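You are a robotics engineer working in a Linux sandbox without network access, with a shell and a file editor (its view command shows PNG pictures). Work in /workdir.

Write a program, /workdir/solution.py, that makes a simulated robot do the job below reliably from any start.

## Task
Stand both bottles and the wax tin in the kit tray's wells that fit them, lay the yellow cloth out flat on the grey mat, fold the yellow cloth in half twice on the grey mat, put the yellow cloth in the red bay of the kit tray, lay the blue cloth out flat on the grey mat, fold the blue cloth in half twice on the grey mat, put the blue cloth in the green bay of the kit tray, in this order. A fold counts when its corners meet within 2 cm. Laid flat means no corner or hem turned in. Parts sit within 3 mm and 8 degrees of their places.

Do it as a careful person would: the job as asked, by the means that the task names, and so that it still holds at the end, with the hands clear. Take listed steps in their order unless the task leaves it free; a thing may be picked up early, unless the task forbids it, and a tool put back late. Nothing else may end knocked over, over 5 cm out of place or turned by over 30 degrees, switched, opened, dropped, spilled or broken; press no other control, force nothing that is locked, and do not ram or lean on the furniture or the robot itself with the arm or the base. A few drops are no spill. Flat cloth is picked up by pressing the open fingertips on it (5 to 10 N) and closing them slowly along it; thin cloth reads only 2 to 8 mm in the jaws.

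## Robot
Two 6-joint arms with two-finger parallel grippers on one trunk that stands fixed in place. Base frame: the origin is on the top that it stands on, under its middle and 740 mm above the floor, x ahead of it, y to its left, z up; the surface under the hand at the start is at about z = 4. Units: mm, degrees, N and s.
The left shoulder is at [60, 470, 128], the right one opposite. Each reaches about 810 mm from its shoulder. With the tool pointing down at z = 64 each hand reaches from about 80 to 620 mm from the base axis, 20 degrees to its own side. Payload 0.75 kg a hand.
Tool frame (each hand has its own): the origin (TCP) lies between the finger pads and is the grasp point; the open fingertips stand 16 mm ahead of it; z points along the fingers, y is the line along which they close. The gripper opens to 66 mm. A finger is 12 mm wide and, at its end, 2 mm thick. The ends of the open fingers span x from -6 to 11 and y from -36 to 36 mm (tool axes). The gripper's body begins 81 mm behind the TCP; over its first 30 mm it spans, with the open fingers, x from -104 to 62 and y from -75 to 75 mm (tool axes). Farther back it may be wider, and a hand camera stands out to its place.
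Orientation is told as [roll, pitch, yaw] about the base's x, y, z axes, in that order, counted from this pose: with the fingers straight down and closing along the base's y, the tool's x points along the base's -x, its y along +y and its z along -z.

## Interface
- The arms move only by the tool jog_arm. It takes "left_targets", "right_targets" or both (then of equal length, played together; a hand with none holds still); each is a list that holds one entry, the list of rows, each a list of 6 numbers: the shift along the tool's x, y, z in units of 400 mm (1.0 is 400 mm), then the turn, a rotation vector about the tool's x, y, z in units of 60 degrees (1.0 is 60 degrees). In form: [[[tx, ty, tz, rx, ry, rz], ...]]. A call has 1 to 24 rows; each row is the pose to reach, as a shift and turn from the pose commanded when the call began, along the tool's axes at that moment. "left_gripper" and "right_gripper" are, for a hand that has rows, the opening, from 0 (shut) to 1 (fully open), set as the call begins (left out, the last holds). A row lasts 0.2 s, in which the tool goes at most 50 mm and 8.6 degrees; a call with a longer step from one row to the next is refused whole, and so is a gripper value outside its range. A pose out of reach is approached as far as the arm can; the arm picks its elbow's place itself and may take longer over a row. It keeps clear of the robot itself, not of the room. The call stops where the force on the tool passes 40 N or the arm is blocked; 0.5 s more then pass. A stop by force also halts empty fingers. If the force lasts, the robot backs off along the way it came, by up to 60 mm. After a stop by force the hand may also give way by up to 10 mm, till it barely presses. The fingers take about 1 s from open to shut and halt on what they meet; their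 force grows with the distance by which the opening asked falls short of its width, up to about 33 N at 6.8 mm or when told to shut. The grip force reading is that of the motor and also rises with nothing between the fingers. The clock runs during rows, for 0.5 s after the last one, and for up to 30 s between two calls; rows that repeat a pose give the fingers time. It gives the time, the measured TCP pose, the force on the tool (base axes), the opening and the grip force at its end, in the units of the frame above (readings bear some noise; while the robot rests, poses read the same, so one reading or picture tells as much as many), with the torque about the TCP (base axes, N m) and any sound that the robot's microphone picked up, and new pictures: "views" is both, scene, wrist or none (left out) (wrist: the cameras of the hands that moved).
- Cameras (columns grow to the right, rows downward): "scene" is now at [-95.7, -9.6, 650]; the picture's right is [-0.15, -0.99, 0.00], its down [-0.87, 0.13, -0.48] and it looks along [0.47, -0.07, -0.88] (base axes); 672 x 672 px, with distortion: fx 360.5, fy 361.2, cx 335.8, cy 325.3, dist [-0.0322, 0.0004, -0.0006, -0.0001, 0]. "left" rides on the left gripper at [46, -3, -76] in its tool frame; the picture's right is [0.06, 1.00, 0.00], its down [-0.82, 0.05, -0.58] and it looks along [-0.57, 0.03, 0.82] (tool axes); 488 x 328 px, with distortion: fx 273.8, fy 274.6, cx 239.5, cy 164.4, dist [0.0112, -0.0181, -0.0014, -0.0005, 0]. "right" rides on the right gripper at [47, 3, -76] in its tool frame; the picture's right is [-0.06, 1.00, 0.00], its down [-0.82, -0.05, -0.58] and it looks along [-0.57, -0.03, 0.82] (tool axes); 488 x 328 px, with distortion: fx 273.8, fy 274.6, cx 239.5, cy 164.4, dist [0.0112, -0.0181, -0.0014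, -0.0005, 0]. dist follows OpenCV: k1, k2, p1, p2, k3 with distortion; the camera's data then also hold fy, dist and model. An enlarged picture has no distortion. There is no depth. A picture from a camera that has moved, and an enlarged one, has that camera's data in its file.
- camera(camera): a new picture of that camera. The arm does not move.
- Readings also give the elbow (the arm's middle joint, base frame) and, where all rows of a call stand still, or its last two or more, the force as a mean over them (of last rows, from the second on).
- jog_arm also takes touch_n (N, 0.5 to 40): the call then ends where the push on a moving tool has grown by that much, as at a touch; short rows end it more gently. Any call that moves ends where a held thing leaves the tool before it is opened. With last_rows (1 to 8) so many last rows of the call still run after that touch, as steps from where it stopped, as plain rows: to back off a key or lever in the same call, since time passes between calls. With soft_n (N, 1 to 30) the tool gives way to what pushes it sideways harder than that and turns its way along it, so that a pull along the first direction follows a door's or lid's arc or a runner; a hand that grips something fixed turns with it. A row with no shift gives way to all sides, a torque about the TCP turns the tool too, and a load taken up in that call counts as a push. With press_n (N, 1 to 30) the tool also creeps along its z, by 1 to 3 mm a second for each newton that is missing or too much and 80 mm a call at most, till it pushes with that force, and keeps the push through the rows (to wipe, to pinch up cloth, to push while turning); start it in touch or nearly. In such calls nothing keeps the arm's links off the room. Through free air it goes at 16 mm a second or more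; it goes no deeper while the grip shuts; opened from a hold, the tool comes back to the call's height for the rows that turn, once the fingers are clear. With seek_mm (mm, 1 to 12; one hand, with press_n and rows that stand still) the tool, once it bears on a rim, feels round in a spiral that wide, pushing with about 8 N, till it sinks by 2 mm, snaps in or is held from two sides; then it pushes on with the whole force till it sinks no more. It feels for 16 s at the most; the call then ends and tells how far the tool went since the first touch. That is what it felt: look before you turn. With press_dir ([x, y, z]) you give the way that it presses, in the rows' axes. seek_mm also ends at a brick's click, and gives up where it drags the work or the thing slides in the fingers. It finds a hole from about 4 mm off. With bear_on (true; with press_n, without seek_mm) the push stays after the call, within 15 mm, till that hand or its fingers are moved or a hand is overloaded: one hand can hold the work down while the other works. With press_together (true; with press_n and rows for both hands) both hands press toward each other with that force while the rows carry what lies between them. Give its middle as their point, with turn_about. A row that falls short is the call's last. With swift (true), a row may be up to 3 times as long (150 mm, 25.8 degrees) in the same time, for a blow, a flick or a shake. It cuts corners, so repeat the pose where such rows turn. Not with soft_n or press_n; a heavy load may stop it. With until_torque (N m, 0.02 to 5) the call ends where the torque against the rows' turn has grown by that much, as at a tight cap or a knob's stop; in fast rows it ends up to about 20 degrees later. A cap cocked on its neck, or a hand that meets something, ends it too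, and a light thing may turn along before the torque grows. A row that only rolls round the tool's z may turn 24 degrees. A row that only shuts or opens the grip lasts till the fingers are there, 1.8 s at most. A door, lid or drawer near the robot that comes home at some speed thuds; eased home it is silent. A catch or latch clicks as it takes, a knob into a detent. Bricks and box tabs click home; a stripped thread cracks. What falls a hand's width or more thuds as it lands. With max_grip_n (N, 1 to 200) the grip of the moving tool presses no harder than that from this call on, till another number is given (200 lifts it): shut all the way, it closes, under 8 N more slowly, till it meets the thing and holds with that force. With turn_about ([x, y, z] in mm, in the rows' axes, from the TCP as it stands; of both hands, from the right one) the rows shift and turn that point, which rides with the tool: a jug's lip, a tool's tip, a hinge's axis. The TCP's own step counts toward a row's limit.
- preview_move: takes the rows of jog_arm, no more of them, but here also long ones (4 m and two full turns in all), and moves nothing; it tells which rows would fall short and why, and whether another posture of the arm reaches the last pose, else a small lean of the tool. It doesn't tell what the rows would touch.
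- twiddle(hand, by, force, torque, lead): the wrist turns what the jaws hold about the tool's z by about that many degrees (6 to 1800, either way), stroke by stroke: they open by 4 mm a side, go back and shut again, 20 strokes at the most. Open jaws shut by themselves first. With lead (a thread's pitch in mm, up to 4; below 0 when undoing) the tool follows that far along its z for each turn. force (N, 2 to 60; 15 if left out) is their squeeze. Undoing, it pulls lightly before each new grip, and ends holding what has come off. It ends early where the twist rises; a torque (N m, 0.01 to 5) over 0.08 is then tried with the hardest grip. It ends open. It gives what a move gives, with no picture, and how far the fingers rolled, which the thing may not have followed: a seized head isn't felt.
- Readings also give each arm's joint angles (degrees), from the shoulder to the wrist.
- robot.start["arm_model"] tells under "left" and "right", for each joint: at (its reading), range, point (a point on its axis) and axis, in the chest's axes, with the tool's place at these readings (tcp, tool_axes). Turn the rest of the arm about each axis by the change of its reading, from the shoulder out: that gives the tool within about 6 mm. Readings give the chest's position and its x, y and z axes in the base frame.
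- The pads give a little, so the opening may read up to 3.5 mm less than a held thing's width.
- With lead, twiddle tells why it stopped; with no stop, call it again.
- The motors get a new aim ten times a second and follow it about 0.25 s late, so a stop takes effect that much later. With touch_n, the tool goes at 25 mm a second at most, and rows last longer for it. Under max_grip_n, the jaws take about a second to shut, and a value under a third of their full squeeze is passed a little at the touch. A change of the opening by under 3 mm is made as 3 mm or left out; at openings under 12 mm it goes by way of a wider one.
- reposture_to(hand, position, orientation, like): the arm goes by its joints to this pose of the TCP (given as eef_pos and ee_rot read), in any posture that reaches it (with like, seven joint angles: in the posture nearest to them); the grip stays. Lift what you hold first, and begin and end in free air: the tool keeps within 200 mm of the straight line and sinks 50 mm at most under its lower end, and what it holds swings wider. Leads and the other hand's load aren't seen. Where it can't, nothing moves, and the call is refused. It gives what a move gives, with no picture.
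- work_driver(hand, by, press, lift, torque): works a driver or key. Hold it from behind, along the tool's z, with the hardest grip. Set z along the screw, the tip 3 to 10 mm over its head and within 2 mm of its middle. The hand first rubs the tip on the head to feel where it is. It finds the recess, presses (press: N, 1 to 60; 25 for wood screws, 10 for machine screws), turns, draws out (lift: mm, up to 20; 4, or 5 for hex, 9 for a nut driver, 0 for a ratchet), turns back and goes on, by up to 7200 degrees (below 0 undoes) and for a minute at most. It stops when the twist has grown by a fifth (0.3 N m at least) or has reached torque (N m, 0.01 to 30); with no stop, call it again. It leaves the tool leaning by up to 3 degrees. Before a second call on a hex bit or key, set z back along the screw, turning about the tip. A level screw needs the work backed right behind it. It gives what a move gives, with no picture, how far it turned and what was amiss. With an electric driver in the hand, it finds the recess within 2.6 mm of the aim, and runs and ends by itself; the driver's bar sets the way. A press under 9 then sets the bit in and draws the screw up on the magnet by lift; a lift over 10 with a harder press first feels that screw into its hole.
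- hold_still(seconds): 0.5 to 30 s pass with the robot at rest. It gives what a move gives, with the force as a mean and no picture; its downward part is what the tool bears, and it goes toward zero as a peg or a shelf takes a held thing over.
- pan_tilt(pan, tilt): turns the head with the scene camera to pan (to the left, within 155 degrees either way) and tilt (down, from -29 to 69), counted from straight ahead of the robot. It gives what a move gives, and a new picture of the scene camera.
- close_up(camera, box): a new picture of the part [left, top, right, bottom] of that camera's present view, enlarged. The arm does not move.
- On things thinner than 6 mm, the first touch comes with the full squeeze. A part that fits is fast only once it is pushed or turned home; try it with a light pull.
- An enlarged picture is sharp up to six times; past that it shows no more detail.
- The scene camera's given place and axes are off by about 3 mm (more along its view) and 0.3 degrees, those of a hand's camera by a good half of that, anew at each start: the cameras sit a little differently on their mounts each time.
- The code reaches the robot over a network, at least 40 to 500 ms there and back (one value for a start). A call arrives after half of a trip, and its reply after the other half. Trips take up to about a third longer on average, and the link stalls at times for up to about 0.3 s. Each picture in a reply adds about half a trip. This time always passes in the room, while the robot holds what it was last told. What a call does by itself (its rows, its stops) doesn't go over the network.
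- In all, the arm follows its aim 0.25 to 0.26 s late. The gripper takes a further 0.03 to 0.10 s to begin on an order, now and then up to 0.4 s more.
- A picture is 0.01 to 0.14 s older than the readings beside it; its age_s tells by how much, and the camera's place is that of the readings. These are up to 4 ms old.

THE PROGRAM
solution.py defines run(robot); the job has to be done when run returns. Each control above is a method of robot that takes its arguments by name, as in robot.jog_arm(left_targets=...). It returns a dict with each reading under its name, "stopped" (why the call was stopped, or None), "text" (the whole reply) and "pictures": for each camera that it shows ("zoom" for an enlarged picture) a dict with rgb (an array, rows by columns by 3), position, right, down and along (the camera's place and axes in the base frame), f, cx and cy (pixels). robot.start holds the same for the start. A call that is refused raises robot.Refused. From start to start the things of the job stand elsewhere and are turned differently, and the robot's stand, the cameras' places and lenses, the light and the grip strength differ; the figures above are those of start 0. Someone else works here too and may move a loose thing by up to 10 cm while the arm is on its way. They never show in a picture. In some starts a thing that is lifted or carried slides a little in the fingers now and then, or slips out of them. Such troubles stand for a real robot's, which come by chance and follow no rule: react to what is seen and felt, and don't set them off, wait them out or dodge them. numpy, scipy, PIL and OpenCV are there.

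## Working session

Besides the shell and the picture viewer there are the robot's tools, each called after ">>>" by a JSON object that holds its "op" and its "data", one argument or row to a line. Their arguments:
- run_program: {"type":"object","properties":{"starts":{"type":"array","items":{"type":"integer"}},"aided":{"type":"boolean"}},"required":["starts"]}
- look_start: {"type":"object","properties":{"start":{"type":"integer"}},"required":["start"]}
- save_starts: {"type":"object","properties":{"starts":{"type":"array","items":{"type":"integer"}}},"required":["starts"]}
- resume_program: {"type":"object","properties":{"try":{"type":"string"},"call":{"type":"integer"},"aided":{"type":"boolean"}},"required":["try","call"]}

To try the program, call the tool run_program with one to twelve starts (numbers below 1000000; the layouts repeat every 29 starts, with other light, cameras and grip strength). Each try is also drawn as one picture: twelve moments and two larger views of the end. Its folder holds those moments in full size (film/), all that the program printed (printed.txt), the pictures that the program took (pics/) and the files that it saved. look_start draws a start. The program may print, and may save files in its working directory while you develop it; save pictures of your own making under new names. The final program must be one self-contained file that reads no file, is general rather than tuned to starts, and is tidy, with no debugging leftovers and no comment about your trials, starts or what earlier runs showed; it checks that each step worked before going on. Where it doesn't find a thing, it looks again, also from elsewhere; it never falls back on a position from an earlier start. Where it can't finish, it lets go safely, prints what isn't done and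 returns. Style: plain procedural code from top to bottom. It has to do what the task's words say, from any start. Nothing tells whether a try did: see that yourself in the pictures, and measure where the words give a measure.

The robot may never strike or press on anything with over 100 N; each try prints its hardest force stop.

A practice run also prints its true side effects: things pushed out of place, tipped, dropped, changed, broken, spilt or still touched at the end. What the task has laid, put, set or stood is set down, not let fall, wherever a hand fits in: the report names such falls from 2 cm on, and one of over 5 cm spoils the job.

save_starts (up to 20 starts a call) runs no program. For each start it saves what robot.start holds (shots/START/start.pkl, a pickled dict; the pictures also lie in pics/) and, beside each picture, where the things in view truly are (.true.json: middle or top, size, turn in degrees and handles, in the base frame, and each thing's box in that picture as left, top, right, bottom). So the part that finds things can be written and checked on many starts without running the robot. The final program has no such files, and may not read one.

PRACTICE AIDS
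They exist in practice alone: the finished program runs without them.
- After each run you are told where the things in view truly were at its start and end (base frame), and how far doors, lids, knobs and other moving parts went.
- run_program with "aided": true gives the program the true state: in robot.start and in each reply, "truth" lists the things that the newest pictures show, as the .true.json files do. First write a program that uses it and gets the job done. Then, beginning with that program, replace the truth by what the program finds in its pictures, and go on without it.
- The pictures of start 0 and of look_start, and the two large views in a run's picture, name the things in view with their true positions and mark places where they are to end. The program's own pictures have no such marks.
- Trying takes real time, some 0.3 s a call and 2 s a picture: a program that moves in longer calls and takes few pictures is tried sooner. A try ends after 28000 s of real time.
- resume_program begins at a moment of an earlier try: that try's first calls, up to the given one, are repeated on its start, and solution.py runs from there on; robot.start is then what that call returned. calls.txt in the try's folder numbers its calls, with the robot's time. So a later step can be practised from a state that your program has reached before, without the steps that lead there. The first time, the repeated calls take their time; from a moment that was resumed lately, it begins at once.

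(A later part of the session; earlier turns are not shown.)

```bash
cd /workdir; cat src/p2_sight.py
```

```text
# ---------------------------------------------------------------- cameras

def project(camera, points):
    offset = np.asarray(points, float) - camera["position"]
    depth = np.maximum(offset @ camera["along"], 1.0)
    x, y = offset @ camera["right"] / depth, offset @ camera["down"] / depth
    if "dist" in camera:
        k1, k2, p1, p2, k3 = camera["dist"]
        r = np.minimum(x * x + y * y, 2.5)
        swell = 1 + r * (k1 + r * (k2 + r * k3))
        x, y = (x * swell + 2 * p1 * x * y + p2 * (r + 2 * x * x),
                y * swell + 2 * p2 * x * y + p1 * (r + 2 * y * y))
    return np.stack([camera["cx"] + camera["f"] * x, camera["cy"] + camera.get("fy", camera["f"]) * y], -1)


def rays(camera, pixels):
    pixels = np.asarray(pixels, float)
    lens = np.array([[camera["f"], 0, camera["cx"]], [0, camera.get("fy", camera["f"]), camera["cy"]], [0, 0, 1]])
    flat = cv2.undistortPoints(pixels.reshape(-1, 1, 2), lens, np.asarray(camera.get("dist", np.zeros(5)), float))
    flat = flat.reshape(pixels.shape)
    return flat[..., :1] * camera["right"] + flat[..., 1:] * camera["down"] + camera["along"]


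def on_plane(camera, pixels, z):
    """The points at height z that the pixels show."""
    way = rays(camera, pixels)
    return camera["position"] + way * ((z - camera["position"][2]) / way[..., 2])[..., None]


def sample(image, pixels, method=cv2.INTER_LINEAR):
    pixels = np.clip(pixels, -1e4, 1e4).astype(np.float32)
    return cv2.remap(image, pixels[..., 0], pixels[..., 1], method)


def grid(low, high, z, step):
    """Points of a level rectangle: rows run along x, columns along y."""
    x, y = np.meshgrid(np.arange(low[0], high[0], step), np.arange(low[1], high[1], step), indexing="ij")
    return np.stack([x, y, np.full(x.shape, float(z))], -1)


def nudged(camera, by):
    """The camera shifted by by[:3] and turned by by[3:]."""
    turn = turn_by(by[3:6])
    return dict(camera, position=camera["position"] + by[:3], **{k: turn @ camera[k] for k in ("right", "down", "along")})


def scene_picture():
    return nudged(state["robot"].camera(camera="scene")["pictures"]["scene"], state["scene error"])


def scene_zoom(points, margin=12):
    """An enlarged scene picture that shows all these points."""
    pixels = project(state["scene"], points).reshape(-1, 2)
    size = min(max(np.ptp(pixels, axis=0).max() + 2 * margin, 112), 660)
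    corner = np.clip((pixels.min(0) + pixels.max(0) - size) / 2, 0, 671 - size)
    box = [int(v) for v in np.r_[corner, corner + size]]
    return nudged(state["robot"].close_up(camera="scene", box=box)["pictures"]["zoom"], state["scene error"])


def hand_view(hand, picture):
    """A hand camera's picture, with the joint readings and the camera's nominal place in the tool."""
    place, axes = read_tool(hand)
    mount = dict(picture, position=axes.T @ (picture["position"] - place),
                 **{k: axes.T @ picture[k] for k in ("right", "down", "along")})
    return {"hand": hand, "joints": read_joints(hand), "mount": mount}


def view_camera(view, errors=None):
    """The true camera of a hand view."""
    errors = state["arm"][view["hand"]]["errors"] if errors is None else errors
    place, axes = true_tool(view["hand"], view["joints"], errors)
    mount = nudged(view["mount"], errors[11:17])
    return dict(mount, position=place + axes @ mount["position"],
                **{k: axes @ mount[k] for k in ("right", "down", "along")})


def finger_mask(view):
    """The pixels of a hand view that its open fingers may hide."""
    mount = view["mount"]
    mask = np.zeros(mount["rgb"].shape[:2], np.uint8)
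    for side in (-1, 1):
        outline = [[11, 29, 21], [-10, 29, 21], [-24, 33, -40], [-40, 33, -62], [-30, 90, -70], [15, 75, -22]]
        cv2.fillPoly(mask, [project(mount, np.array(outline) * [1, side, 1]).astype(np.int32)], 1)
    return mask


# ---------------------------------------------------------------- colours

GREY, WOOD, RED, GREEN = 1, 2, 3, 4


def balanced(camera):
    """The picture without its colour cast, and its hue (degrees), saturation and value."""
    image = cv2.GaussianBlur(camera["rgb"].astype(np.float32), (0, 0), 0.6) + 1
    some = image[::4, ::4].reshape(-1, 3)
    top = some.max(1)
    greys = some[(top - some.min(1) < 0.25 * top) & (top > 45) & (top < 245)]
    if len(greys) > 100:
        cast = np.median(greys / greys.mean(1, keepdims=True), 0) / [0.99, 0.99, 1.02]
        image = image / cast.astype(np.float32)
    return image, *cv2.split(cv2.cvtColor(image / 255, cv2.COLOR_RGB2HSV))


def materials(camera):
    image, hue, saturation, value = balanced(camera)
    labels = np.zeros(hue.shape, np.uint8)
    labels[saturation < 0.28] = GREY
    labels[(hue > 15) & (hue < 40) & (saturation > 0.3) & (value > 0.2)] = WOOD
    labels[((hue > 330) | (hue < 5)) & (saturation > 0.3) & (value > 0.15)] = RED
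    labels[(hue > 110) & (hue < 175) & (saturation > 0.2) & (value > 0.15)] = GREEN
    return image, labels


def biggest(mask):
    count, labels, stats, _ = cv2.connectedComponentsWithStats(mask.astype(np.uint8))
    return labels == 1 + stats[1:, cv2.CC_STAT_AREA].argmax() if count > 1 else np.zeros(mask.shape, bool)


def opened(mask, size):
    disc = cv2.getStructuringElement(cv2.MORPH_ELLIPSE, (size, size))
    return cv2.morphologyEx(mask.astype(np.uint8), cv2.MORPH_OPEN, disc) > 0


# ---------------------------------------------------------------- the mat and the tray as landmarks

MAT_SIZE, MAT_TOP = 330.0, 4.0
TRAY_SIZE, TRAY_TOP, TRAY_FLOOR = (360.0, 256.0), 23.0, 5.0
BAY_SIZE = (171.0, 177.0)
BAYS = {RED: (-88.5, 33.5), GREEN: (88.5, 33.5)}
EDGE_CONTRAST = {GREY: (0.33, 0.33, 0.33), WOOD: (1, 0, -1), RED: (0, 1, -0.6), GREEN: (1, -0.8, 0)}


def box_edges(middle, size, top, foot, material, hollow=False):
    """Points round a box or a recess. Each is x, y, the way out of the solid, top, foot and material."""
    corners = np.array([[1, 1], [-1, 1], [-1, -1], [1, -1], [1, 1]]) * np.array(size) / 2 + middle
    points = []
    for a, b in zip(corners[:-1], corners[1:]):
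        along, margin = unit(b - a), 18 if hollow else 8
        out = np.array([along[1], -along[0]]) * (-1 if hollow else 1)
        for p in np.linspace(a + margin * along, b - margin * along, int(distance(a, b) / 9)):
            points.append([*p, *out, top, foot, material])
    return np.array(points)


MAT_EDGES = box_edges((0, 0), (MAT_SIZE, MAT_SIZE), MAT_TOP, MAT_TOP - 1, GREY)
TRAY_EDGES = np.vstack([box_edges((0, 0), TRAY_SIZE, TRAY_TOP, 0, WOOD)]
                       + [box_edges(BAYS[felt], BAY_SIZE, TRAY_TOP, TRAY_FLOOR, felt, True) for felt in BAYS])


def placed(points, spot):
    """Points given in the frame of a thing that lies at spot (x, y, turn)."""
    return np.asarray(points, float) @ turn_z(spot[2])[:2, :2].T + spot[:2]


def landmarks(mat, tray):
    return np.vstack([np.c_[placed(edges[:, :2], spot), placed(edges[:, 2:4], [0, 0, spot[2]]), edges[:, 4:]]
                      for edges, spot in ((MAT_EDGES, mat), (TRAY_EDGES, tray))])


def outline_points(edges, camera):
    """Where the colour changes at each edge point: at the foot if the wall faces the camera, else at the top."""
    facing = ((camera["position"][:2] - edges[:, :2]) * edges[:, 2:4]).sum(1) > 0
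    return np.c_[edges[:, :2], np.where(facing, edges[:, 5], edges[:, 4])]


def find_edges(camera, image, labels, edges, width, hidden=None):
    """Look for each edge point within width pixels. Returns those found, their pixels and their normals."""
    points = outline_points(edges, camera)
    out = np.c_[edges[:, 2:4], np.zeros(len(edges))]
    pixels = project(camera, points)
    along = project(camera, points + np.cross(out, [0, 0, 1])) - pixels
    normals = np.c_[along[:, 1], -along[:, 0]] / (np.linalg.norm(along, axis=1)[:, None] + 1e-9)
    normals *= np.sign((normals * (project(camera, points + out) - pixels)).sum(1))[:, None]
    steps = np.arange(-width - 3, width + 3.01, 0.5)
    probes = pixels[:, None] + steps[None, :, None] * normals[:, None]
    visible = np.ones(labels.shape, np.uint8) if hidden is None else 1 - hidden
    seen = sample(cv2.erode(visible, np.ones((3, 3)), borderValue=0), probes, cv2.INTER_NEAREST) > 0
    colours, kinds = sample(image, probes), sample(labels, probes, cv2.INTER_NEAREST)
    material = edges[:, 6].astype(int)[:, None]
    level = (colours * np.array([EDGE_CONTRAST[m] for m in material[:, 0]])[:, None]).sum(2)
    drop = level[:, 5:-7] - level[:, 7:-5]
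    inner, outer = kinds[:, 1:-11], kinds[:, 11:-1]
    fits = np.select([material == GREY, material == WOOD],
                     [(inner == GREY) & (outer == GREY) & (level[:, 1:-11] > 1.3 * level[:, 11:-1]),
                      (inner == WOOD) & (outer <= GREY)], (inner == WOOD) & (outer == material))
    score = np.where(fits & seen[:, :-12] & seen[:, 12:], drop, 0)
    row, best = np.arange(len(edges)), score.argmax(1).clip(1, score.shape[1] - 2)
    before, peak, after = drop[row, best - 1], drop[row, best], drop[row, best + 1]
    offset = steps[6:-6][best] + 0.25 * (before - after) / np.minimum(before - 2 * peak + after, -1e-6)
    sight = points - camera["position"]
    found = ((score[row, best] > 4) & (peak >= before) & (peak >= after)
             & (sight @ camera["along"] > 0.55 * np.linalg.norm(sight, axis=1)))
    return found, (pixels + normals * offset[:, None])[found], normals[found]


def fit_landmarks(pictures, model, guess, spread, widths):
    """Fit the numbers that model turns into (cameras, edges) so that the edges match the pictures.

    pictures holds (image, labels, hidden) for each camera, spread how far each number may be from its guess.
    Returns the numbers and the count of edge points that agree with them.
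    """
    numbers, spread = np.r_[guess, 0.0], np.r_[spread, 0.3]
    for width in widths:
        cameras, edges = model(numbers)
        matches = [find_edges(camera, image, labels, edges, width, hidden)
                   for camera, (image, labels, hidden) in zip(cameras, pictures)]
        scale = max(0.4, width / 8)

        def misfit(x):
            cameras, edges = model(x)
            miss = np.concatenate([((project(camera, outline_points(edges[found], camera)) - pixels) * normals).sum(1)
                                   for camera, (found, pixels, normals) in zip(cameras, matches)]) + x[-1]
            return np.r_[np.sign(miss) * np.sqrt(np.log1p((miss / scale) ** 2)) / 3, (x - np.r_[guess, 0]) / spread]

        fit = least_squares(misfit, numbers, x_scale=spread, max_nfev=12)
        numbers = fit.x
    return numbers[:-1], int((np.abs(fit.fun[:-len(numbers)]) < 0.4).sum())


def rough_landmarks(camera):
    """Places of the mat and the tray from their colours alone, or None."""
    image, labels = materials(camera)
    points = grid((40, -700), (720, 450), MAT_TOP, 2.0)
    pixels = project(camera, points)
    kinds, light = sample(labels, pixels, cv2.INTER_NEAREST), sample(image, pixels).mean(2)
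    bays = [points[biggest(opened(kinds == felt, 5))][:, :2] for felt in (RED, GREEN)]
    table = np.median(light[kinds == GREY])
    bright = biggest(opened((kinds == GREY) & (light > 1.45 * table), 15))
    if min(len(bays[0]), len(bays[1])) < 2500 or bright.sum() < 12000:
        return None
    middle, _, turn = cv2.minAreaRect(points[bright][:, :2].astype(np.float32))
    red, green = bays[0].mean(0), bays[1].mean(0)
    tray_turn = heading(green - red)
    tray = placed([0, -BAYS[RED][1]], np.r_[(red + green) / 2, tray_turn])
    return np.r_[middle, wrap(turn, 90)], np.r_[tray, tray_turn]


def square_of(spot, size, z):
    corners = placed(np.array([[1, 1], [-1, 1], [-1, -1], [1, -1]]) * np.array(size) / 2, spot)
    return np.c_[corners, np.full(4, z)]


def survey():
    """Aim the head, find the mat and the tray, and level the scene camera on them."""
    state["scene error"] = np.zeros(6)
    for pan, tilt in ((-8, 50), (-20, 56), (5, 45)):
        state["reply"] = state["robot"].pan_tilt(pan=pan, tilt=tilt)
        state["scene"] = state["reply"]["pictures"]["scene"]
        rough = rough_landmarks(state["scene"])
        if rough is None:
            continue
        cameras = [scene_zoom(square_of(rough[0], (MAT_SIZE, MAT_SIZE), 0)), scene_zoom(square_of(rough[1], TRAY_SIZE, 0))]
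        numbers, agreeing = fit_landmarks(
            [(*materials(camera), None) for camera in cameras],
            lambda x: ([nudged(camera, x[:6]) for camera in cameras], landmarks(x[6:9], x[9:12])),
            np.r_[np.zeros(6), rough[0], rough[1]], [2, 2, 4, 0.3, 0.3, 0.2, 30, 30, 10, 30, 30, 10], (40, 16, 6, 3))
        if agreeing > 200:
            state["scene error"], state["mat"], state["tray"] = numbers[:6], numbers[6:9], numbers[9:12]
            state["scene"] = nudged(state["scene"], numbers[:6])
            return
    raise GiveUp("the mat and the kit tray were not found")


# ---------------------------------------------------------------- calibration of the hands

ERROR_SPREAD = np.r_[1.0, 1.0, 1.5, 4.0, 3.0, 3.0, 7.0, 7.0, 3.0, 0.2, 0.2, 2.0, 2.0, 2.0, 0.2, 0.2, 0.2]


def gazing(hand, target, yaw, slant, far, roll=0.0):
    """A pose whose camera faces yaw and sees target from far away, slant degrees from straight down."""
    lean = (slant - 35) * toward(yaw) + roll * toward(yaw + 90)
    p = pose((0, 0), 0, yaw, lean)
    mount = state["mount"][hand]
    axes = axes_of(p)
    look = unit(mount["along"] - 0.15 * mount["down"])
    p[:3] = np.asarray(target, float) - far * axes @ look - axes @ mount["position"]
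    return facing(hand, p)


def calibration_poses(hand):
    """Views of the mat and the tray from all sides that the hand can reach."""
    mat, tray = np.r_[state["mat"][:2], 0], np.r_[state["tray"][:2], 0]
    if hand == "left":
        wishes = [(mat, 40, 10, 400), (mat + [60, 40, 0], 0, 35, 380), (mat, -50, 30, 420),
                  (mat + [0, -130, 0], -90, 45, 370), (mat + [-90, -60, 0], -130, 20, 340), (mat + [-40, 40, 0], -175, 8, 380)]
    else:
        wishes = [(tray + [0, -40, 0], -50, 15, 300), (tray + [70, -30, 0], 0, 35, 270), (tray + [-50, -30, 0], 60, 20, 280),
                  (mat + [60, -100, 0], 45, 40, 360), (mat + [-40, -80, 0], 100, 25, 370), (tray + [-20, 40, 0], 160, 10, 330)]
    poses = []
    for target, yaw, slant, far in wishes:
        options = [gazing(hand, target, yaw, slant + more, far - less, roll)
                   for less in (0, 40, 80) for more in (0, 10, -10, 20)
                   for roll in (0, 12 * np.sin(np.radians(outward(hand, target) - yaw)),
                                28 * np.sin(np.radians(outward(hand, target) - yaw)))]
        poses += [p for p in options if p[2] > 165 and reachable(hand, p, 20)][:1]
    return poses


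def calibrate_hand(hand):
    """Find how the hand truly lies against its readings, from what its camera sees of the mat and the tray."""
    edges, views = landmarks(state["mat"], state["tray"]), []
    for attempt in range(2):
        for p in calibration_poses(hand):
            travel({hand: shifted(p, [0, 0, 10 * attempt])}, {hand: FULL_GAP})
            stay([hand], 1, views="wrist")
            views.append(hand_view(hand, state["reply"]["pictures"][hand]))
        errors, agreeing = fit_landmarks(
            [(*materials(view["mount"]), finger_mask(view)) for view in views],
            lambda x: ([view_camera(view, x) for view in views], edges), np.zeros(17), ERROR_SPREAD, (40, 20, 8, 4, 3))
        if agreeing > 60 * len(views):
            state["arm"][hand]["errors"] = errors
            resync(hand)
            park(hand)
            return
    raise GiveUp(f"the {hand} hand could not be calibrated")
```

```bash
cd /workdir; cat src/p4_cloth.py src/p5_hold.py
```

```text
# ---------------------------------------------------------------- seeing cloth

CLOTH_SIZE = {"yellow": 253.0, "blue": 253.0}


def region_mask(camera, corners):
    """The pixels that show the inside of a polygon."""
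    border = np.vstack([np.linspace(a, b, 12) for a, b in zip(corners, np.roll(corners, -1, 0))])
    mask = np.zeros(camera["rgb"].shape[:2], np.uint8)
    return cv2.fillPoly(mask, [project(camera, border).round().astype(np.int32)], 1) > 0


def free_table():
    """The table to the left of the tray."""
    near, far = placed([[-TRAY_SIZE[0] / 2, TRAY_SIZE[1] / 2 + 4], [TRAY_SIZE[0] / 2, TRAY_SIZE[1] / 2 + 4]], state["tray"])
    return np.insert([[10, near[1]], near, far, [745, far[1]], [745, 560], [10, 560]], 2, 0, 1)


def cloth_mask(camera, colour, region):
    _, hue, saturation, value = balanced(camera)
    if colour == "yellow":
        mask = (hue > 34) & (hue < 85) & (saturation > 0.24) & (value > 0.15)
    else:
        mask = (hue > 195) & (hue < 240) & (saturation > 0.22) & (value > 0.12)
    return biggest(opened(mask & region_mask(camera, region), 3))


def cloth_shape(camera, colour, z, region):
    """The cloth's outline at height z (anticlockwise, a point each mm), its area and its tips; None if unseen."""
    mask = cloth_mask(camera, colour, region)
    if mask.sum() < 300:
        return None
    contour = max(cv2.findContours(mask.astype(np.uint8), cv2.RETR_EXTERNAL, cv2.CHAIN_APPROX_NONE)[0], key=len)
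    ring = on_plane(camera, gaussian_filter1d(contour[:, 0].astype(float), 1.2, axis=0, mode="wrap"), z)[:, :2]
    area = cv2.contourArea(ring.astype(np.float32), True)
    ring = ring[::1 if area > 0 else -1]
    ring = np.vstack([ring, ring[:1]])
    walked = np.r_[0, np.cumsum(np.linalg.norm(np.diff(ring, axis=0), axis=1))]
    outline = np.stack([np.interp(np.arange(walked[-1]), walked, ring[:, k]) for k in (0, 1)], 1)
    light = cv2.GaussianBlur(camera["rgb"].astype(np.float32).mean(2), (0, 0), 1.5)
    shape = {"outline": outline, "area": abs(area), "middle": on_plane(camera, np.argwhere(mask)[::7, ::-1], z).mean(0)[:2]}
    shape["tips"] = find_tips(outline, lambda points: sample(light, project(camera, np.insert(points, 2, z, -1))))
    return shape


def fit_line(points):
    """A point on the best line through the points, its way from the first to the last, and the scatter."""
    middle = points.mean(0)
    _, spread, axes = np.linalg.svd(points - middle, full_matrices=False)
    return middle, axes[0] * np.sign(axes[0] @ (points[-1] - points[0])), spread[1] / np.sqrt(len(points))


def cross(a, b):
    return a[..., 0] * b[..., 1] - a[..., 1] * b[..., 0]


def crossing(first, second):
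    return first[0] + first[1] * cross(second[0] - first[0], second[1]) / (cross(first[1], second[1]) + 1e-9)


def find_tips(outline, light_at):
    """The pointed places of an outline. Each is rated by how much it looks like a corner of one flat layer."""
    ahead, behind = np.roll(outline, -16, 0) - outline, np.roll(outline, 16, 0) - outline
    angles = np.degrees(np.arctan2(cross(ahead, behind), (ahead * behind).sum(1))) % 360
    tips = []
    for index in np.flatnonzero((angles == minimum_filter1d(angles, 25, mode="wrap")) & (angles < 140)):
        sides = [fit_line(outline.take(index + way * np.arange(5, 28), 0, mode="wrap")) for way in (1, -1)]
        place, angle = outline[index], (heading(sides[1][1]) - heading(sides[0][1])) % 360
        blunt = distance(crossing(*sides), place)
        spokes = toward(heading(sides[0][1]) + angle * np.linspace(0.18, 0.82, 9)).T
        light = light_at(place + np.arange(9, 34, 2)[:, None, None] * spokes)
        uneven = np.std(light) / np.mean(light)
        flaws = [(angle - 90) / 16, max(blunt - 1.2, 0) / 1.6, (sides[0][2] + sides[1][2]) / 1.2, uneven / 0.05]
        tips.append({"place": place, "index": index, "angle": angle, "sides": [side[1] for side in sides], "flaws": flaws,
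                     "inward": toward(heading(sides[0][1]) + angle / 2), "clean": 1 / (1 + np.sum(np.square(flaws)) / 2)})
    return tips


def quadrilateral(outline):
    """The corners (near left, near right, far right, far left) where the outline's four main sides cross."""
    corners = cv2.boxPoints(cv2.minAreaRect(outline.astype(np.float32))).astype(float)
    corners = corners[np.argsort([(heading(corner - corners.mean(0)) - 90) % 360 for corner in corners])]
    for band in (30, 12, 5):
        lines = []
        for a, b in zip(corners, np.roll(corners, -1, 0)):
            along, off = (outline - a) @ unit(b - a) / distance(a, b), cross(unit(b - a), outline - a)
            near = np.flatnonzero((np.abs(along - 0.5) < 0.38) & (np.abs(off) < band))
            lines.append(fit_line(outline[near[np.argsort(along[near])]]) if len(near) > 20 else (a, unit(b - a)))
        corners = np.array([crossing(lines[k - 1], lines[k]) for k in range(4)])
    return corners


def squared_up(shape):
    """Add to a shape its quadrilateral, the sides' lengths, and how far the outline strays from corners and sides."""
    corners, outline = quadrilateral(shape["outline"]), shape["outline"]
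    ends = list(zip(corners, np.roll(corners, -1, 0)))
    off = np.min([cross(unit(b - a), outline - a) for a, b in ends], 0)
    from_corners = np.linalg.norm(outline[:, None] - corners, axis=2)
    return dict(shape, corners=corners, sides=np.array([distance(a, b) for a, b in ends]), missing=from_corners.min(0),
                ragged=np.abs(off[from_corners.min(1) > 25]).max(initial=0))


def see_cloth(colour, lift=1.5):
    """The shape of a cloth that lies on the table, from an enlarged picture."""
    park(*HANDS)
    for _ in range(3):
        rough = cloth_shape(scene_picture(), colour, MAT_TOP, free_table())
        if rough:
            camera = scene_zoom(np.insert(rough["outline"], 2, MAT_TOP, 1))
            shape = cloth_shape(camera, colour, surface(rough["middle"]) + lift, free_table())
            if shape and shape["area"] > 0.1 * CLOTH_SIZE[colour] ** 2:
                report(colour, squared_up(shape))
                return squared_up(shape)
    raise GiveUp(f"the {colour} cloth was not found")


# ---------------------------------------------------------------- holding cloth

HAND_BOXES = np.array([[[-20, -36, -45], [15, 36, 16]], [[-45, -62, -81], [68, 62, -45]],
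                       [[-104, -75, -135], [68, 75, -81]], [[-50, -50, -240], [50, 50, -135]]], float)
HAND_POINTS = np.vstack([np.stack(np.meshgrid(*np.linspace(*box, 4).T), -1).reshape(-1, 3) for box in HAND_BOXES])
OPTION = {}


def clearance(poses):
    """Room between the two grippers."""
    room = []
    for a, b in ((poses["left"], poses["right"]), (poses["right"], poses["left"])):
        points = ((HAND_POINTS @ axes_of(a).T + a[:3] - b[:3]) @ axes_of(b))[:, None]
        outside = np.maximum(np.maximum(HAND_BOXES[:, 0] - points, points - HAND_BOXES[:, 1]), 0)
        room.append(np.linalg.norm(outside, axis=2).min())
    return min(room)


def surface(place):
    """Height of the top under a place: the mat or the table."""
    mat = state["mat"]
    local = turn_z(-mat[2])[:2, :2] @ (np.asarray(place)[:2] - mat[:2])
    return MAT_TOP if np.abs(local).max() < MAT_SIZE / 2 else 0.0


def tip_pose(point, yaw, lean=(0.0, 0.0)):
    """The pose whose fingertips are at point."""
    p = pose(point, point[2], yaw, lean)
    return shifted(p, -TIP * axes_of(p)[:, 2])


def tip_of(p):
    return p[:3] + TIP * axes_of(p)[:, 2]


def holding_pose(hand, point, yaw, least=0):
    """Fingertips at point, leaning away from the shoulder no more than the reach asks."""
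    out = outward(hand, point)
    for lean in range(least, 76, 3):
        p = tip_pose(point, np.clip(yaw, out - 160, out + 160), lean * toward(out))
        if reachable(hand, p, 14):
            break
    return p


def holding_poses(points, yaws):
    """Poses for both hands, leaning apart as far as they need."""
    for least in range(0, 46, 5):
        poses = {hand: holding_pose(hand, points[hand], yaws[hand], least) for hand in HANDS}
        if clearance(poses) > 20:
            break
    return poses


def pinch_pose(hand, place, yaw, least=0):
    """Both fingertips level on the top at place, or None if that is out of reach."""
    out = outward(hand, place)
    yaw = out + wrap(yaw - out)
    way = toward(yaw) * np.sign(toward(yaw) @ toward(out))
    for lean in range(least, 41, 4):
        slant = np.sin(np.radians(lean))
        p = tip_pose(np.r_[place[:2] + 12 * slant * way, surface(place) + 6 * slant], yaw, lean * way)
        if reachable(hand, p, 14) and reachable(hand, shifted(p, [0, 0, 70]), 4):
            return p
    return None


def laying_pose(hand, point, yaw, inward, slant):
    """Fingertips at point, slanting along inward, where the cloth lies, as far as the reach allows."""
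    out = outward(hand, point)
    yaw = out + wrap(yaw - out)
    options = [(slant - roll + 0.8 * lean, roll * inward + lean * toward(out)) for roll in np.linspace(slant, 0, 4) for lean in range(0, 41, 4)]
    for _, lean in sorted(options, key=lambda option: option[0]):
        p = tip_pose(point, yaw, lean)
        if reachable(hand, p, 14) and (HAND_POINTS[64:] @ axes_of(p)[2]).min() + p[2] > TRAY_TOP + 6:
            return p
    return holding_pose(hand, point, yaw)


def press(hands, rows, gaps=None, force=5, **options):
    stay(hands, rows, gaps, press_n=force, **options)


def descend(poses, heights, **options):
    """Come down over the poses by way of these heights, making up for the joints' lag on each leg."""
    for height in heights:
        for hand in poses:
            resync(hand)
        move({hand: shifted(p, [0, 0, height]) for hand, p in poses.items()}, pace=max(8, height * 1.5), **(options if height == heights[-1] else {}))


def pinch(poses, width):
    """Press the open fingertips on the cloth and close them along it. True if each hand then holds cloth."""
    travel({hand: shifted(p, [0, 0, 70]) for hand, p in poses.items()}, dict.fromkeys(poses, width))
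    descend(poses, (32, 14, -2))
    press(poses, 3, views=OPTION.get("views"))
    press(poses, 2, dict.fromkeys(poses, 0), views=OPTION.get("views"))
    return holds(poses)


def holds(hands):
    return all(gap(hand) > 0.25 for hand in hands)


def rise(hands, by=80):
    move({hand: shifted(state["aim"][hand], [0, 0, by]) for hand in hands}, pace=20)


def let_go(hands):
    """Lower the hands to the top, open them and draw them up."""
    high = [hand for hand in hands if tip_of(where(hand))[2] > 20]
    if high:
        move({hand: holding_pose(hand, np.r_[tip_of(state["aim"][hand])[:2], 10], state["aim"][hand][3]) for hand in high}, pace=20)
    stay(hands, 3, dict.fromkeys(hands, 24))
    rise(hands)


def set_down(poses, inwards):
    """Bring the held edges down to their poses, open the jaws a little and draw them off outwards."""
    descend(poses, (8, 0), views=OPTION.get("views"))
    stay(poses, 2, dict.fromkeys(poses, 14), views=OPTION.get("views"))
    move({hand: [shifted(state["aim"][hand], np.r_[-far * inwards[hand], up]) for far, up in ((24, 12), (30, 80))] for hand in poses}, pace=15)


def pull_taut():
    """Draw the hands apart until the cloth between them is taut. Returns how far apart the fingertips then are."""
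    for hand in ("left", "right", "left"):
        before = where(hand)
        apart = axes_of(state["aim"][hand]).T @ [0, SIDE[hand], 0]
        stay([hand], 14, press_n=2, press_dir=apart.round(4).tolist())
        if distance(before, where(hand)) < 25:
            break
    return distance(*[tip_of(where(hand)) for hand in HANDS])
```

```bash
cd /workdir; cat src/p6_spread.py src/p7_fold.py; cat dev/common.py dev/e7.py dev/harness.py dev/build.sh dev/keys.py
```

```text
# ---------------------------------------------------------------- spreading a cloth

ROUGH_BITE, NEAT_BITE = (32.0, 14.0), (22.0, 8.0)


def corner_pinches(hand, tip, bite):
    """The ways in which a hand can pinch a tip of the cloth, as (cost, pose), best first.

    bite tells how far inside and outside the tip the two fingers come down.
    """
    place = tip["place"] + tip["inward"] * (bite[0] - bite[1]) / 2
    ways = []
    for skew in (0, 25, -25, 50, -50):
        for yaw in heading(tip["inward"]) + skew + np.array([90, -90]):
            for least in (0, 24):
                p = pinch_pose(hand, place, yaw, least)
                if p is not None:
                    ways.append((abs(skew) / 25 + np.linalg.norm(p[4:]) / 30 + abs(p[3] - outward(hand, place)) / 200, p))
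    return sorted(ways, key=lambda way: way[0])


def pair_pinch(tips, bite, turns):
    """The cost and the poses at which the two hands can pinch their tips together and then turn by so much; or None."""
    ways = {hand: [(cost, p) for cost, p in corner_pinches(hand, tips[hand], bite)
                   if abs(p[3] + turns[hand] - outward(hand, state["mat"][:2] + [0, 110 * SIDE[hand]])) < 140] for hand in HANDS}
    for cost, left, right in sorted(((a[0] + b[0], a[1], b[1]) for a in ways["left"] for b in ways["right"]), key=lambda way: way[0]):
        if clearance({"left": left, "right": right}) > 12:
            return cost, {"left": left, "right": right}
    return None


def pair_merit(a, b, size, round_trip):
    """How likely two tips are neighbouring corners of the cloth."""
    far, way = distance(a["place"], b["place"]), unit(b["place"] - a["place"])
    facing_each_other = min(max(side @ way for side in a["sides"]), max(-side @ way for side in b["sides"]))
    merit = a["clean"] * b["clean"] * (0.5 + 0.5 * np.clip((facing_each_other - 0.7) / 0.25, 0, 1))
    walk = abs(wrap(a["index"] - b["index"], round_trip))
    return merit * (0.2 if far > 1.08 * size else np.interp(walk / size, [0.7, 0.92], [0.2, 1]))


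def best_pair(shape, tips, size, bite):
    """The best two tips that the hands can take together: (merit, tips, poses), or None."""
    pairs = [(pair_merit(a, b, size, len(shape["outline"])), a, b) for a in tips for b in tips
             if a["place"][1] - b["place"][1] > -0.25 * distance(a["place"], b["place"]) and distance(a["place"], b["place"]) > 100]
    best = None
    for merit, a, b in sorted(pairs, key=lambda pair: -pair[0])[:10]:
        if best and best[0] > merit:
            break
        way = pair_pinch({"left": a, "right": b}, bite, dict.fromkeys(HANDS, wrap(90 - heading(a["place"] - b["place"]))))
        if way and (not best or merit / (1 + way[0] / 4) > best[0]):
            best = merit / (1 + way[0] / 4), {"left": a, "right": b}, way[1]
    return best


def corner_tips(shape):
    """The corners of a shape's quadrilateral as tips."""
    corners, tips = shape["corners"], []
    for k, corner in enumerate(corners):
        sides = [unit(corners[k - 3] - corner), unit(corners[k - 1] - corner)]
        tips.append({"place": corner, "sides": sides, "inward": unit(sum(sides)), "clean": 1 / (1 + (shape["missing"][k] / 20) ** 2),
                     "index": np.linalg.norm(shape["outline"] - corner, axis=1).argmin()})
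    return tips


def hang_and_trail(shape, size):
    """Lift the cloth by one tip so that it falls open, and draw it out across the mat."""
    options = [(tip["clean"] / (1 + cost / 4), hand, tip, p) for tip in shape["tips"] for hand in HANDS
               for cost, p in corner_pinches(hand, tip, ROUGH_BITE)[:1]]
    if not options:
        raise GiveUp("the cloth is out of reach")
    _, hand, tip, p = max(options, key=lambda option: option[0])
    if not pinch({hand: p}, sum(ROUGH_BITE)):
        let_go([hand])
        return []
    mat = state["mat"]
    tail, head = (np.array([215, -110]), np.array([370, 190])) if hand == "left" else (np.array([220, 170]), mat[:2] + [70, -120])
    yaw = outward(hand, head) + wrap(p[3] + heading(tail - head) - heading(tip["inward"]) - outward(hand, head))
    yaw = np.clip(yaw, outward(hand, head) - 110, outward(hand, head) + 110)
    long = 1.36 * size
    move({hand: [shifted(p, [0, 0, 60]), holding_pose(hand, [*(0.8 * p[:2] + 0.2 * tail), long], (p[3] + yaw) / 2),
                 holding_pose(hand, [*tail, long + 20], yaw)]}, pace=30, rest=3)
    move({hand: [holding_pose(hand, [*(tail + share * (head - tail)), z], yaw)
                 for share, z in ((0.2, long - 70), (0.75, 70), (1, 25))]}, pace=25)
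    let_go([hand])
    return [(head + 10 * unit(head - tail), tip["clean"])]


def through(*steps, **options):
    """Move both hands through steps, each of which holds a pose for each hand."""
    return move({hand: [step[hand] for step in steps] for hand in steps[0]}, **options)


def stretch_and_lay(shape, tips, poses, size, bite):
    """Lift the cloth by two tips, stretch it between the hands and draw it down on the mat."""
    if not pinch(poses, sum(bite)):
        let_go(HANDS)
        return []
    mat = state["mat"]
    ends = {hand: tip_of(poses[hand])[:2] for hand in HANDS}
    between, across = (ends["left"] + ends["right"]) / 2, ends["left"] - ends["right"]
    turn, span = wrap(90 - heading(across)), np.linalg.norm(across)
    way = -np.sign(cross(shape["middle"] - between, across))

    def both(middle, z, apart, share=1.0):
        half = apart / 2 * toward(90 - (1 - share) * turn)
        return holding_poses({hand: np.r_[middle + SIDE[hand] * half, z] for hand in HANDS},
                             {hand: poses[hand][3] + share * turn for hand in HANDS})

    over, high = np.array([np.clip(mat[0], 300, 360), mat[1]]), size + 30
    through(*[both(between + share * (over - between), z, span - 16, share)
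              for share, z in ((0, 90), (0.25, 190), (0.5, high - 20), (0.75, high), (1, high))], pace=30)
    span = pull_taut() - 4
    middle = np.array([min(mat[0], 375), mat[1] + max(0, span / 2 - 120)])
    start, end = middle - [way * (size / 2 + 35), 0], middle + [way * (size / 2 - 0.7 * bite[0]), 0]
    print("   SPAN", round(span), "way", way)
    through(both(start - [way * 15, 0], high, span), pace=25, rest=3)
    places = {hand: end + [0, SIDE[hand] * span / 2] for hand in HANDS}
    inwards = {hand: unit([-way, -SIDE[hand]]) for hand in HANDS}

    def laying(z):
        return {hand: laying_pose(hand, np.r_[places[hand], z], poses[hand][3] + turn, inwards[hand], OPTION["slant"]) for hand in HANDS}

    downs = laying(MAT_TOP + 6)
    through(*[both(start + share * (end - start), z, span) for share, z in ((0.05, size - 25), (0.25, size - 60), (0.75, 65))], pace=20)
    if clearance(downs) < 10:
        through(both(end, 22, span), pace=20)
        let_go(HANDS)
    else:
        through({hand: shifted(p, [0, 0, 16]) for hand, p in downs.items()}, pace=20)
        set_down(downs, inwards)
    return [(places[hand] - 15 * inwards[hand], tips[hand]["clean"] * (1 if span > size - 70 else 0.4)) for hand in HANDS]


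def on_mat(points, margin=0.0):
    mat = state["mat"]
    return np.abs((np.asarray(points) - mat[:2]) @ turn_z(mat[2])[:2, :2]).max() < MAT_SIZE / 2 - margin


def nearly_flat(shape, size):
    return np.abs(shape["sides"] / size - 1).max() < 0.08 and shape["area"] > 0.88 * size ** 2


def lies_flat(shape, size):
    return (np.abs(shape["sides"] / size - 1).max() < 0.03 and shape["ragged"] < 8 and shape["missing"].max() < 14
            and on_mat(shape["corners"]))


def spread(colour, rounds=8):
    size, known = CLOTH_SIZE[colour], []
    for _ in range(rounds):
        shape = see_cloth(colour)
        if nearly_flat(shape, size):
            return shape
        for tip in shape["tips"]:
            tip["clean"] = max([tip["clean"]] + [0.7 * clean for place, clean in known if distance(place, tip["place"]) < 30])
        tips, bite = (corner_tips(shape), NEAT_BITE) if nearly_flat(shape, size) else (shape["tips"], ROUGH_BITE)
        pair = best_pair(shape, tips, size, bite)
        print("   PAIR", pair and ([t["place"].round().tolist() for t in pair[1].values()], round(pair[0], 3)))
        if pair and (known or pair[0] > 0.1):
            known = stretch_and_lay(shape, pair[1], pair[2], size, bite)
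        else:
            known = hang_and_trail(shape, size)
    return see_cloth(colour)


# ---------------------------------------------------------------- folding and stowing a cloth

def fold_across(colour, shape):
    """Lay the far corners on the near ones, with both hands."""
    corners = corner_tips(shape)
    tips, goals = {"left": corners[3], "right": corners[2]}, {"left": corners[0], "right": corners[1]}
    turns = {hand: -90 * SIDE[hand] for hand in HANDS}
    _, poses = pair_pinch(tips, NEAT_BITE, turns)
    if not pinch(poses, sum(NEAT_BITE)):
        let_go(HANDS)
        return False
    starts = {hand: tips[hand]["place"] + NEAT_BITE[0] * tips[hand]["inward"] for hand in HANDS}
    ends = {hand: goals[hand]["place"] + NEAT_BITE[0] * goals[hand]["inward"] for hand in HANDS}
    high = 0.42 * distance(starts["left"], ends["left"])

    def arc(share):
        along, up = (1 - np.cos(np.pi * share)) / 2, np.sin(np.pi * share)
        return holding_poses({hand: np.r_[starts[hand] + along * (ends[hand] - starts[hand]), MAT_TOP + high * up] for hand in HANDS},
                             {hand: poses[hand][3] + along * turns[hand] for hand in HANDS})

    through(*[arc(share) for share in (0.12, 0.25, 0.37, 0.5)], pace=15)
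    camera = scene_zoom(np.insert(shape["corners"], 2, 0, 1))
    tell(colour + " cloth")
    downs = {hand: laying_pose(hand, np.r_[ends[hand], MAT_TOP + 7], poses[hand][3] + turns[hand], goals[hand]["inward"], OPTION["slant"])
             for hand in HANDS}
    through(arc(0.63), arc(0.75), {hand: shifted(p, [0, 0, 20]) for hand, p in downs.items()}, pace=15)
    set_down(downs, {hand: goals[hand]["inward"] for hand in HANDS})
    return True


def fold_along(colour, shape):
    """Lay the right end of the folded cloth on its left end."""
    near_left, near_right, far_right, far_left = shape["corners"]
    share, (depth, outside) = OPTION["share"], OPTION["bite"]
    start, end = near_right + share * (far_right - near_right), near_left + share * (far_left - near_left)
    way = unit(end - start)
    p = pinch_pose("right", start + way * (depth - outside) / 2, heading(way) - 90)
    if not pinch({"right": p}, depth + outside):
        let_go(["right"])
        return False
    start, end = start + depth * way, end - depth * way
    high = 0.42 * distance(start, end)
    arc = [holding_pose("right", np.r_[start + (1 - np.cos(np.pi * share)) / 2 * (end - start), MAT_TOP + high * np.sin(np.pi * share)], p[3])
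           for share in (0.12, 0.25, 0.37, 0.5, 0.63, 0.75)]
    down = laying_pose("right", np.r_[end, MAT_TOP + 9], p[3], -way, 0)
    move({"right": arc[:4]}, pace=15)
    scene_zoom(np.insert(shape["corners"], 2, 0, 1))
    tell(colour + " cloth")
    move({"right": arc[4:] + [shifted(down, [0, 0, 20])]}, pace=15)
    set_down({"right": down}, {"right": -way})
    return True
def setup(robot):
    wake(robot); park(*HANDS); survey()
    for h in HANDS[::-1]: calibrate_hand(h)
    state['shift']=np.r_[state['mat'][:2]-truth('grey mat')['top'][:2],0]
def which(robot):
    key=[round(v,1) for v in robot.start['left_eef_pos']]
    return KEYS.index(key) if key in KEYS else 0
def own(colour): return np.array(truth(colour+' cloth')['own_corners'])+state['shift']
def iron(hand,tip,kind):
    c,d=tip['place'],tip['inward']
    inside=(45,45,24)[kind]
    ways=[pinch_pose(hand,c+d*inside,heading(d)+a) for a in (90,-90)]; ways=[p for p in ways if p is not None]
    if not ways: return
    p=min(ways,key=lambda p:abs(p[3]-outward(hand,c)))
    q=pinch_pose(hand,c-8*d,p[3],int(round(np.linalg.norm(p[4:])))); 
    if q is None: return
    p=np.r_[q[:2]+(inside+8)*d,q[2:]]
    travel({hand:shifted(p,[0,0,70])},{hand:0})
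    descend({hand:p},(32,14,1))
    press([hand],3,force=(1,5,3)[kind])
    if kind==2: press([hand],4,{hand:66},force=3,views='wrist')
    else: move({hand:shifted(state['aim'][hand],-d*(inside+8))},pace=6,press_n=(1,5)[kind],views='wrist')
    rise([hand])
def layer_trial(colour,shape,roll,force,edge):
    C=corner_tips(shape); poses={}; D={}
    for h,t,far in(('left',C[0],C[3]),('right',C[1],C[2])):
        if edge: d=unit(shape['corners'].mean(0)-(t['place']+far['place'])/2); c=t['place']+0.3*(far['place']-t['place'])
        else: d=t['inward']; c=t['place']
        depth,out=(22,8) if edge else (28,6)
        xy=c+d*(depth-out)/2; yaw=min((heading(d)+90,heading(d)-90),key=lambda y:abs(wrap(y-outward(h,xy))))
        poses[h]=facing(h,tip_pose(np.r_[xy,4+15*np.sin(np.radians(roll))],yaw,roll*d)); D[h]=d
    travel({h:shifted(p,[0,0,70]) for h,p in poses.items()},dict.fromkeys(poses,depth+out))
    descend(poses,(32,14,-2)); press(poses,3,force=force); press(poses,2,dict.fromkeys(poses,0),force=force,views='wrist')
    at={h:where(h) for h in HANDS}
    move({h:shifted(at[h],np.r_[10*D[h],45]) for h in HANDS},pace=12)
    scene_zoom(np.insert(shape['corners'],2,0,1)); c=own(colour)
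    print('   TRIAL roll',roll,'force',force,'edge',edge,[(gap(h),sorted(int(p[2]) for p in c if distance(p,at[h])<90)) for h in HANDS])
    set_down({h:shifted(at[h],np.r_[3*D[h],3]) for h in HANDS},D)
def run(robot):
    setup(robot); k=which(robot); colour=('yellow','blue')[k%2]
    OPTION.update(slant=35); print('   CASE',k,colour,OPTION)
    shape=spread(colour,6)
    if not nearly_flat(shape,CLOTH_SIZE[colour]): return
    kind=k//2%3
    for i in range(4):
        tip=corner_tips(shape)[i]; c=own(colour); j=np.argmin([distance(p,tip['place']) for p in c])
        if c[j,2]<10 and shape['missing'][i]<7: continue
        iron(('left','right','right','left')[i],tip,kind)
        new=see_cloth(colour); c2=own(colour)
        print('   IRON kind',kind,'corner',i,j,'z',c[j,2],c2[j,2],'miss %.0f %.0f'%(shape['missing'][i],new['missing'][i]),'off %.0f %.0f'%(distance(c[j],shape['corners'][i]),distance(c2[j],new['corners'][i])),'moved',np.linalg.norm(new['corners']-shape['corners'],axis=1).round(),'rag %.0f'%new['ragged'])
        shape=new
    if not fold_across(colour,shape): return
    V=[(6,5,1),(12,5,0),(0,10,1),(20,5,1),(0,5,0),(12,5,1),(6,5,0),(20,5,0)]
    for n in range(4):
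        shape=see_cloth(colour,3)
        layer_trial(colour,shape,*V[(k//2*3+n)%8])
    see_cloth(colour,3)


# ======== dev harness
import pickle as _pk, time as _tm, builtins as _bi, traceback as _tb, sys as _sys
np.set_printoptions(linewidth=200,suppress=True,precision=1)
_LOG=[]; _TXT=open('log.txt','w'); _PICS={}
def print(*a):
    _TXT.write(' '.join(str(x) for x in a)+'\n'); _TXT.flush()
def truth(name):
    for d in _LOG[::-1]:
        for t in d.get('truth') or []:
            if t['name']==name: return t
def _keep(r,what,args):
    d={k:v for k,v in r.items() if k not in('pictures','text')}
    d['pictures']={}
    for c,p in (r.get('pictures') or {}).items():
        d['pictures'][c]={k:v for k,v in p.items() if k!='rgb'}; d['pictures'][c]['n']=_PICS.get(c,0); _PICS[c]=_PICS.get(c,0)+1
    d['what']=what; d['args']=args; d['wall']=_tm.time()
    d['stack']=[f.name for f in _tb.extract_stack() if f.filename.endswith('solution.py')][2:-2]
    d['state']=_pk.dumps({k:v for k,v in state.items() if k not in('robot','reply','scene','mount')})
    _LOG.append(d); return d
class _Spy:
    def __init__(s,r): s.r=r; s.start=r.start; s.Refused=r.Refused; _keep(r.start,'start',{})
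    def __getattr__(s,name):
        def call(**kw):
            t=_tm.time(); r=getattr(s.r,name)(**kw); d=_keep(r,name,kw)
            line=f"#{len(_LOG)-1} {'>'.join(x for x in d['stack'][-5:] if x not in('follow',))} {name if name!='jog_arm' else ''} t={r.get('time')} w={_tm.time()-t:.0f}"
            line+=''.join(f" {c}:{p['n']}" for c,p in d['pictures'].items())
            if name=='jog_arm':
                old=state['reply']; state['reply']=r
                for h in HANDS:
                    if h+'_targets' in kw: line+=f" |{h[0]} n{len(kw[h+'_targets'][0])} {where(h)} F{r[h+'_ft_force']} g{r[h+'_finger_gap']}/{r[h+'_gripper_force']}"
                state['reply']=old
                if r['stopped']: line+=' STOP '+r['stopped'][:90]
            print(line)
            return r
        return call
def tell(*names):
    for n in names:
        t=truth(n)
        if t: print('   TRUTH',n,t.get('own_corners',t.get('centre')),t.get('lies_open'),t.get('top_z',t.get('tilt')))
_inner=run
def run(robot):
    try: _inner(_Spy(robot))
    except Exception:
        print(_tb.format_exc()); _bi.print(_tb.format_exc()[-300:])
    finally: _pk.dump(_LOG,open('log.pkl','wb'))
def report(colour,shape):
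    t=truth(colour+' cloth'); c=np.array(t['own_corners']) if t else np.zeros((4,3))
    D=sorted(round(float(np.linalg.norm(c[i]-c[j]))) for i in range(4) for j in range(i))
    print('   SEEN',colour,'area %.2f'%(shape['area']/CLOTH_SIZE[colour]**2),'sides',shape['sides'].round(),'miss',shape['missing'].round(),'rag %.0f'%shape['ragged'],'| open',t and t['lies_open'],'z',c[:,2],'D',D)
#!/bin/bash
# build.sh [experiment]  -> solution.py with harness
cd /workdir
if [ -n "$1" ]; then cat $(ls src/p*.py | grep -v p9_) "$@" dev/harness.py > solution.py; else cat src/p*.py dev/harness.py > solution.py; fi
python3 -m py_compile solution.py && rm -rf __pycache__; date
KEYS=[[347.8, 53.5, 211.3], [346.4, 64.4, 211.3], [343.7, 75.5, 211.2], [347.6, 57.9, 211.0], [344.8, 71.9, 211.5], [341.5, 86.9, 211.5], [338.0, 98.7, 211.7], [350.3, 39.3, 210.7], [276.6, 81.3, 274.7], [344.7, 72.7, 211.5], [349.5, 44.7, 211.5], [343.6, 76.1, 235.1], [343.2, 80.1, 211.8], [339.6, 95.1, 257.7], [342.3, 85.5, 211.0], [342.8, 78.4, 211.7], [338.8, 99.3, 254.4], [338.4, 96.8, 212.0], [288.9, 5.4, 211.2], [339.9, 93.2, 211.7], [340.8, 89.8, 211.7], [335.4, 108.7, 212.0], [350.1, 43.6, 211.3], [281.3, 61.4, 266.7], [288.4, 0.8, 211.1], [341.8, 86.4, 212.1], [341.4, 87.4, 211.6], [287.6, 15.2, 211.0], [346.5, 64.1, 211.3], [347.7, 55.8, 210.9], [341.3, 89.1, 211.9], [343.9, 74.8, 211.1], [346.3, 67.0, 211.9], [342.3, 82.0, 211.4], [341.7, 85.6, 211.9], [336.4, 105.7, 254.9], [352.1, 27.9, 211.0], [336.5, 104.1, 251.3], [346.5, 65.1, 211.6], [339.0, 95.9, 211.9]]
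```

```bash
cd /workdir; cat dev/f.py dev/sh.py dev/g.sh dev/z.py dev/w.py dev/load.py; ls runs | tail -20; python3 dev/f.py 13 10,11,12,14 layer_trial 6 left,right
```

```text
import sys; sys.path.insert(0,'/workdir/dev')
from load import *
# f.py run start stackname cols: all zoom + wrist crops from the first call under that function on
n,starts,name,cols=sys.argv[1],sys.argv[2].split(','),sys.argv[3],int(sys.argv[4]); kinds=sys.argv[5] if len(sys.argv)>5 else 'zoom,left,right'; most=int(sys.argv[6]) if len(sys.argv)>6 else 99
ims=[]; S=int(sys.argv[7]) if len(sys.argv)>7 else 280
for s in starts:
    r=[r for r in runs(n) if r.split('start')[-1]==s][0]; L=log(r); row=[]; on=False
    for i,d in enumerate(L):
        on=on or name in d['stack'] or name==str(i)
        for c in d['pictures']:
            if on and c in kinds.split(','):
                im=pic(d,c)['rgb']; im=im if c in('zoom','scene') else im[0:260,110:370]
                row.append(label(cv2.resize(im,(S,S),interpolation=cv2.INTER_AREA),f'{s} {c[0]} #{i}'))
    row=row[:most]
    if row: ims+=row+[row[0]*0]*(-len(row)%cols)
show(ims,cols)
from tips import *
# sh.py run colour cols scale [starts]: the see_cloth zooms with tips
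n,col,cols,scale=sys.argv[1],sys.argv[2],int(sys.argv[3]),float(sys.argv[4]); starts=sys.argv[5:]
ims=[]
for r in runs(n):
    if starts and r.split('start')[-1] not in starts: continue
    L=log(r); row=[]
    for i,d in enumerate(L):
        if 'zoom' in d['pictures'] and 'see_cloth' in d['stack']:
            cam,st=cam_of(d); state.update(st); shift=np.r_[st['mat'][:2]-true_of(L,i,'grey mat')['top'][:2],0]
            c=col if col!='any' else max(('yellow','blue'),key=lambda c:cloth_mask(cam,c,free_table()).sum())
            sh=cloth_shape(cam,c,5.5,free_table()); im=draw(cam,sh,true_of(L,i,c+' cloth'),shift,5.5)
            row.append(label(cv2.resize(im,None,fx=scale,fy=scale,interpolation=cv2.INTER_AREA),f'{r.split("start")[-1]} #{i} {sh and sh["area"]/CLOTH_SIZE[c]**2 or 0:.2f}'))
    if row: ims+=row+[row[0]*0]*(-len(row)%cols)
show(ims,cols)
#!/bin/bash
# g.sh run pattern
for r in $(ls -d /workdir/runs/$1_* | sort -V); do echo "== ${r##*_}"; grep -E "$2" $r/log.txt | sed 's/^ *//; s/\. / /g; s/\.\]/]/g; s/  */ /g; s/\[ /[/g' | cut -c1-${3:-170}; done
import sys; sys.path.insert(0,'/workdir/dev')
from load import *
# z.py run cam first cols scale [starts...]
n,cam,first,cols,scale=sys.argv[1],sys.argv[2],sys.argv[3],int(sys.argv[4]),float(sys.argv[5]); starts=sys.argv[6:]
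a,b=(first.split(':')+[''])[:2]; a=int(a); b=int(b) if b else None
ims=[]
for r in runs(n):
    if starts and r.split('start')[-1] not in starts: continue
    L=log(r); 
    items=[(i,d,c) for i,d in enumerate(L) for c in d['pictures'] if c in cam.split(',')]
    for i,d,c in items[a:b]:
        im=pic(d,c)['rgb']; im=cv2.resize(im,None,fx=scale,fy=scale,interpolation=cv2.INTER_AREA)
        ims.append(label(im,f"s{r.split('start')[-1]} #{i} {(d['stack'] or [''])[min(1,len(d['stack'])-1)][:12]}"))
show(ims,cols); print(len(ims),ims[0].shape)
import sys; sys.path.insert(0,'/workdir/dev')
from load import *
# w.py run start from to cols : crops of wrist pictures round the fingertips
n,s,a,b,cols=sys.argv[1],sys.argv[2],int(sys.argv[3]),int(sys.argv[4]),int(sys.argv[5])
r=[r for r in runs(n) if r.split('start')[-1]==s][0]; L=log(r); ims=[]
for c in('left','right'):
    row=[label(cv2.resize(pic(d,c)['rgb'][50:210,140:340],None,fx=1.5,fy=1.5,interpolation=cv2.INTER_CUBIC),f'{c[0]} #{i} {d["stack"][-3] if len(d["stack"])>2 else ""}') for i,d in enumerate(L) if a<=i<=b and c in d['pictures']]
    if row: ims+=row+[row[0]*0]*(-len(row)%cols)
show(ims,cols)
import pickle,glob,os,sys,numpy as np,cv2
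np.set_printoptions(linewidth=200,suppress=True,precision=2)
def src(*names):
    return ''.join(open(f).read() for f in sorted(glob.glob('/workdir/src/p*.py')) if not names or os.path.basename(f)[:2] in names)
from mont import mont
def show(ims,cols,name='a',scale=1):
    im=mont(ims,cols)
    if scale!=1: im=cv2.resize(im,None,fx=scale,fy=scale,interpolation=cv2.INTER_AREA)
    cv2.imwrite(f'/workdir/view/{name}.png',im[...,::-1])
def runs(n=None):
    al=sorted(glob.glob('/workdir/runs/*_*')); n=n or al[-1].split('/')[-1].split('_')[0]
    return sorted([r for r in al if r.split('/')[-1].split('_')[0]=='%03d'%int(n)],key=lambda r:int(''.join(c for c in r.split('_')[-1] if c.isdigit()) or 0))
def log(run):
    L=pickle.load(open(run+'/log.pkl','rb'))
    files={c:sorted(glob.glob(f'{run}/pics/*_{c}.png'),key=lambda f:int(os.path.basename(f).split('_')[0])) for c in('scene','left','right','zoom')}
    for d in L:
        for c,p in d['pictures'].items(): p['file']=files[c][p['n']] if p['n']<len(files[c]) else None
    return L
def pic(d,c=None):
    p=d['pictures'][c] if c else next(iter(d['pictures'].values()))
    return dict(p,rgb=cv2.imread(p['file'])[...,::-1].copy())
def label(im,t):
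    im=np.ascontiguousarray(im).copy(); cv2.putText(im,str(t),(4,16),0,0.55,(0,0,0),3); cv2.putText(im,str(t),(4,16),0,0.55,(0,255,0),1); return im
011_start4
011_start5
012_start0
012_start1
012_start2
012_start3
012_start4
012_start5
012_start6
012_start7
013_start10
013_start11
013_start12
013_start13
013_start14
013_start15
013_start16
013_start17
013_start8
013_start9
```

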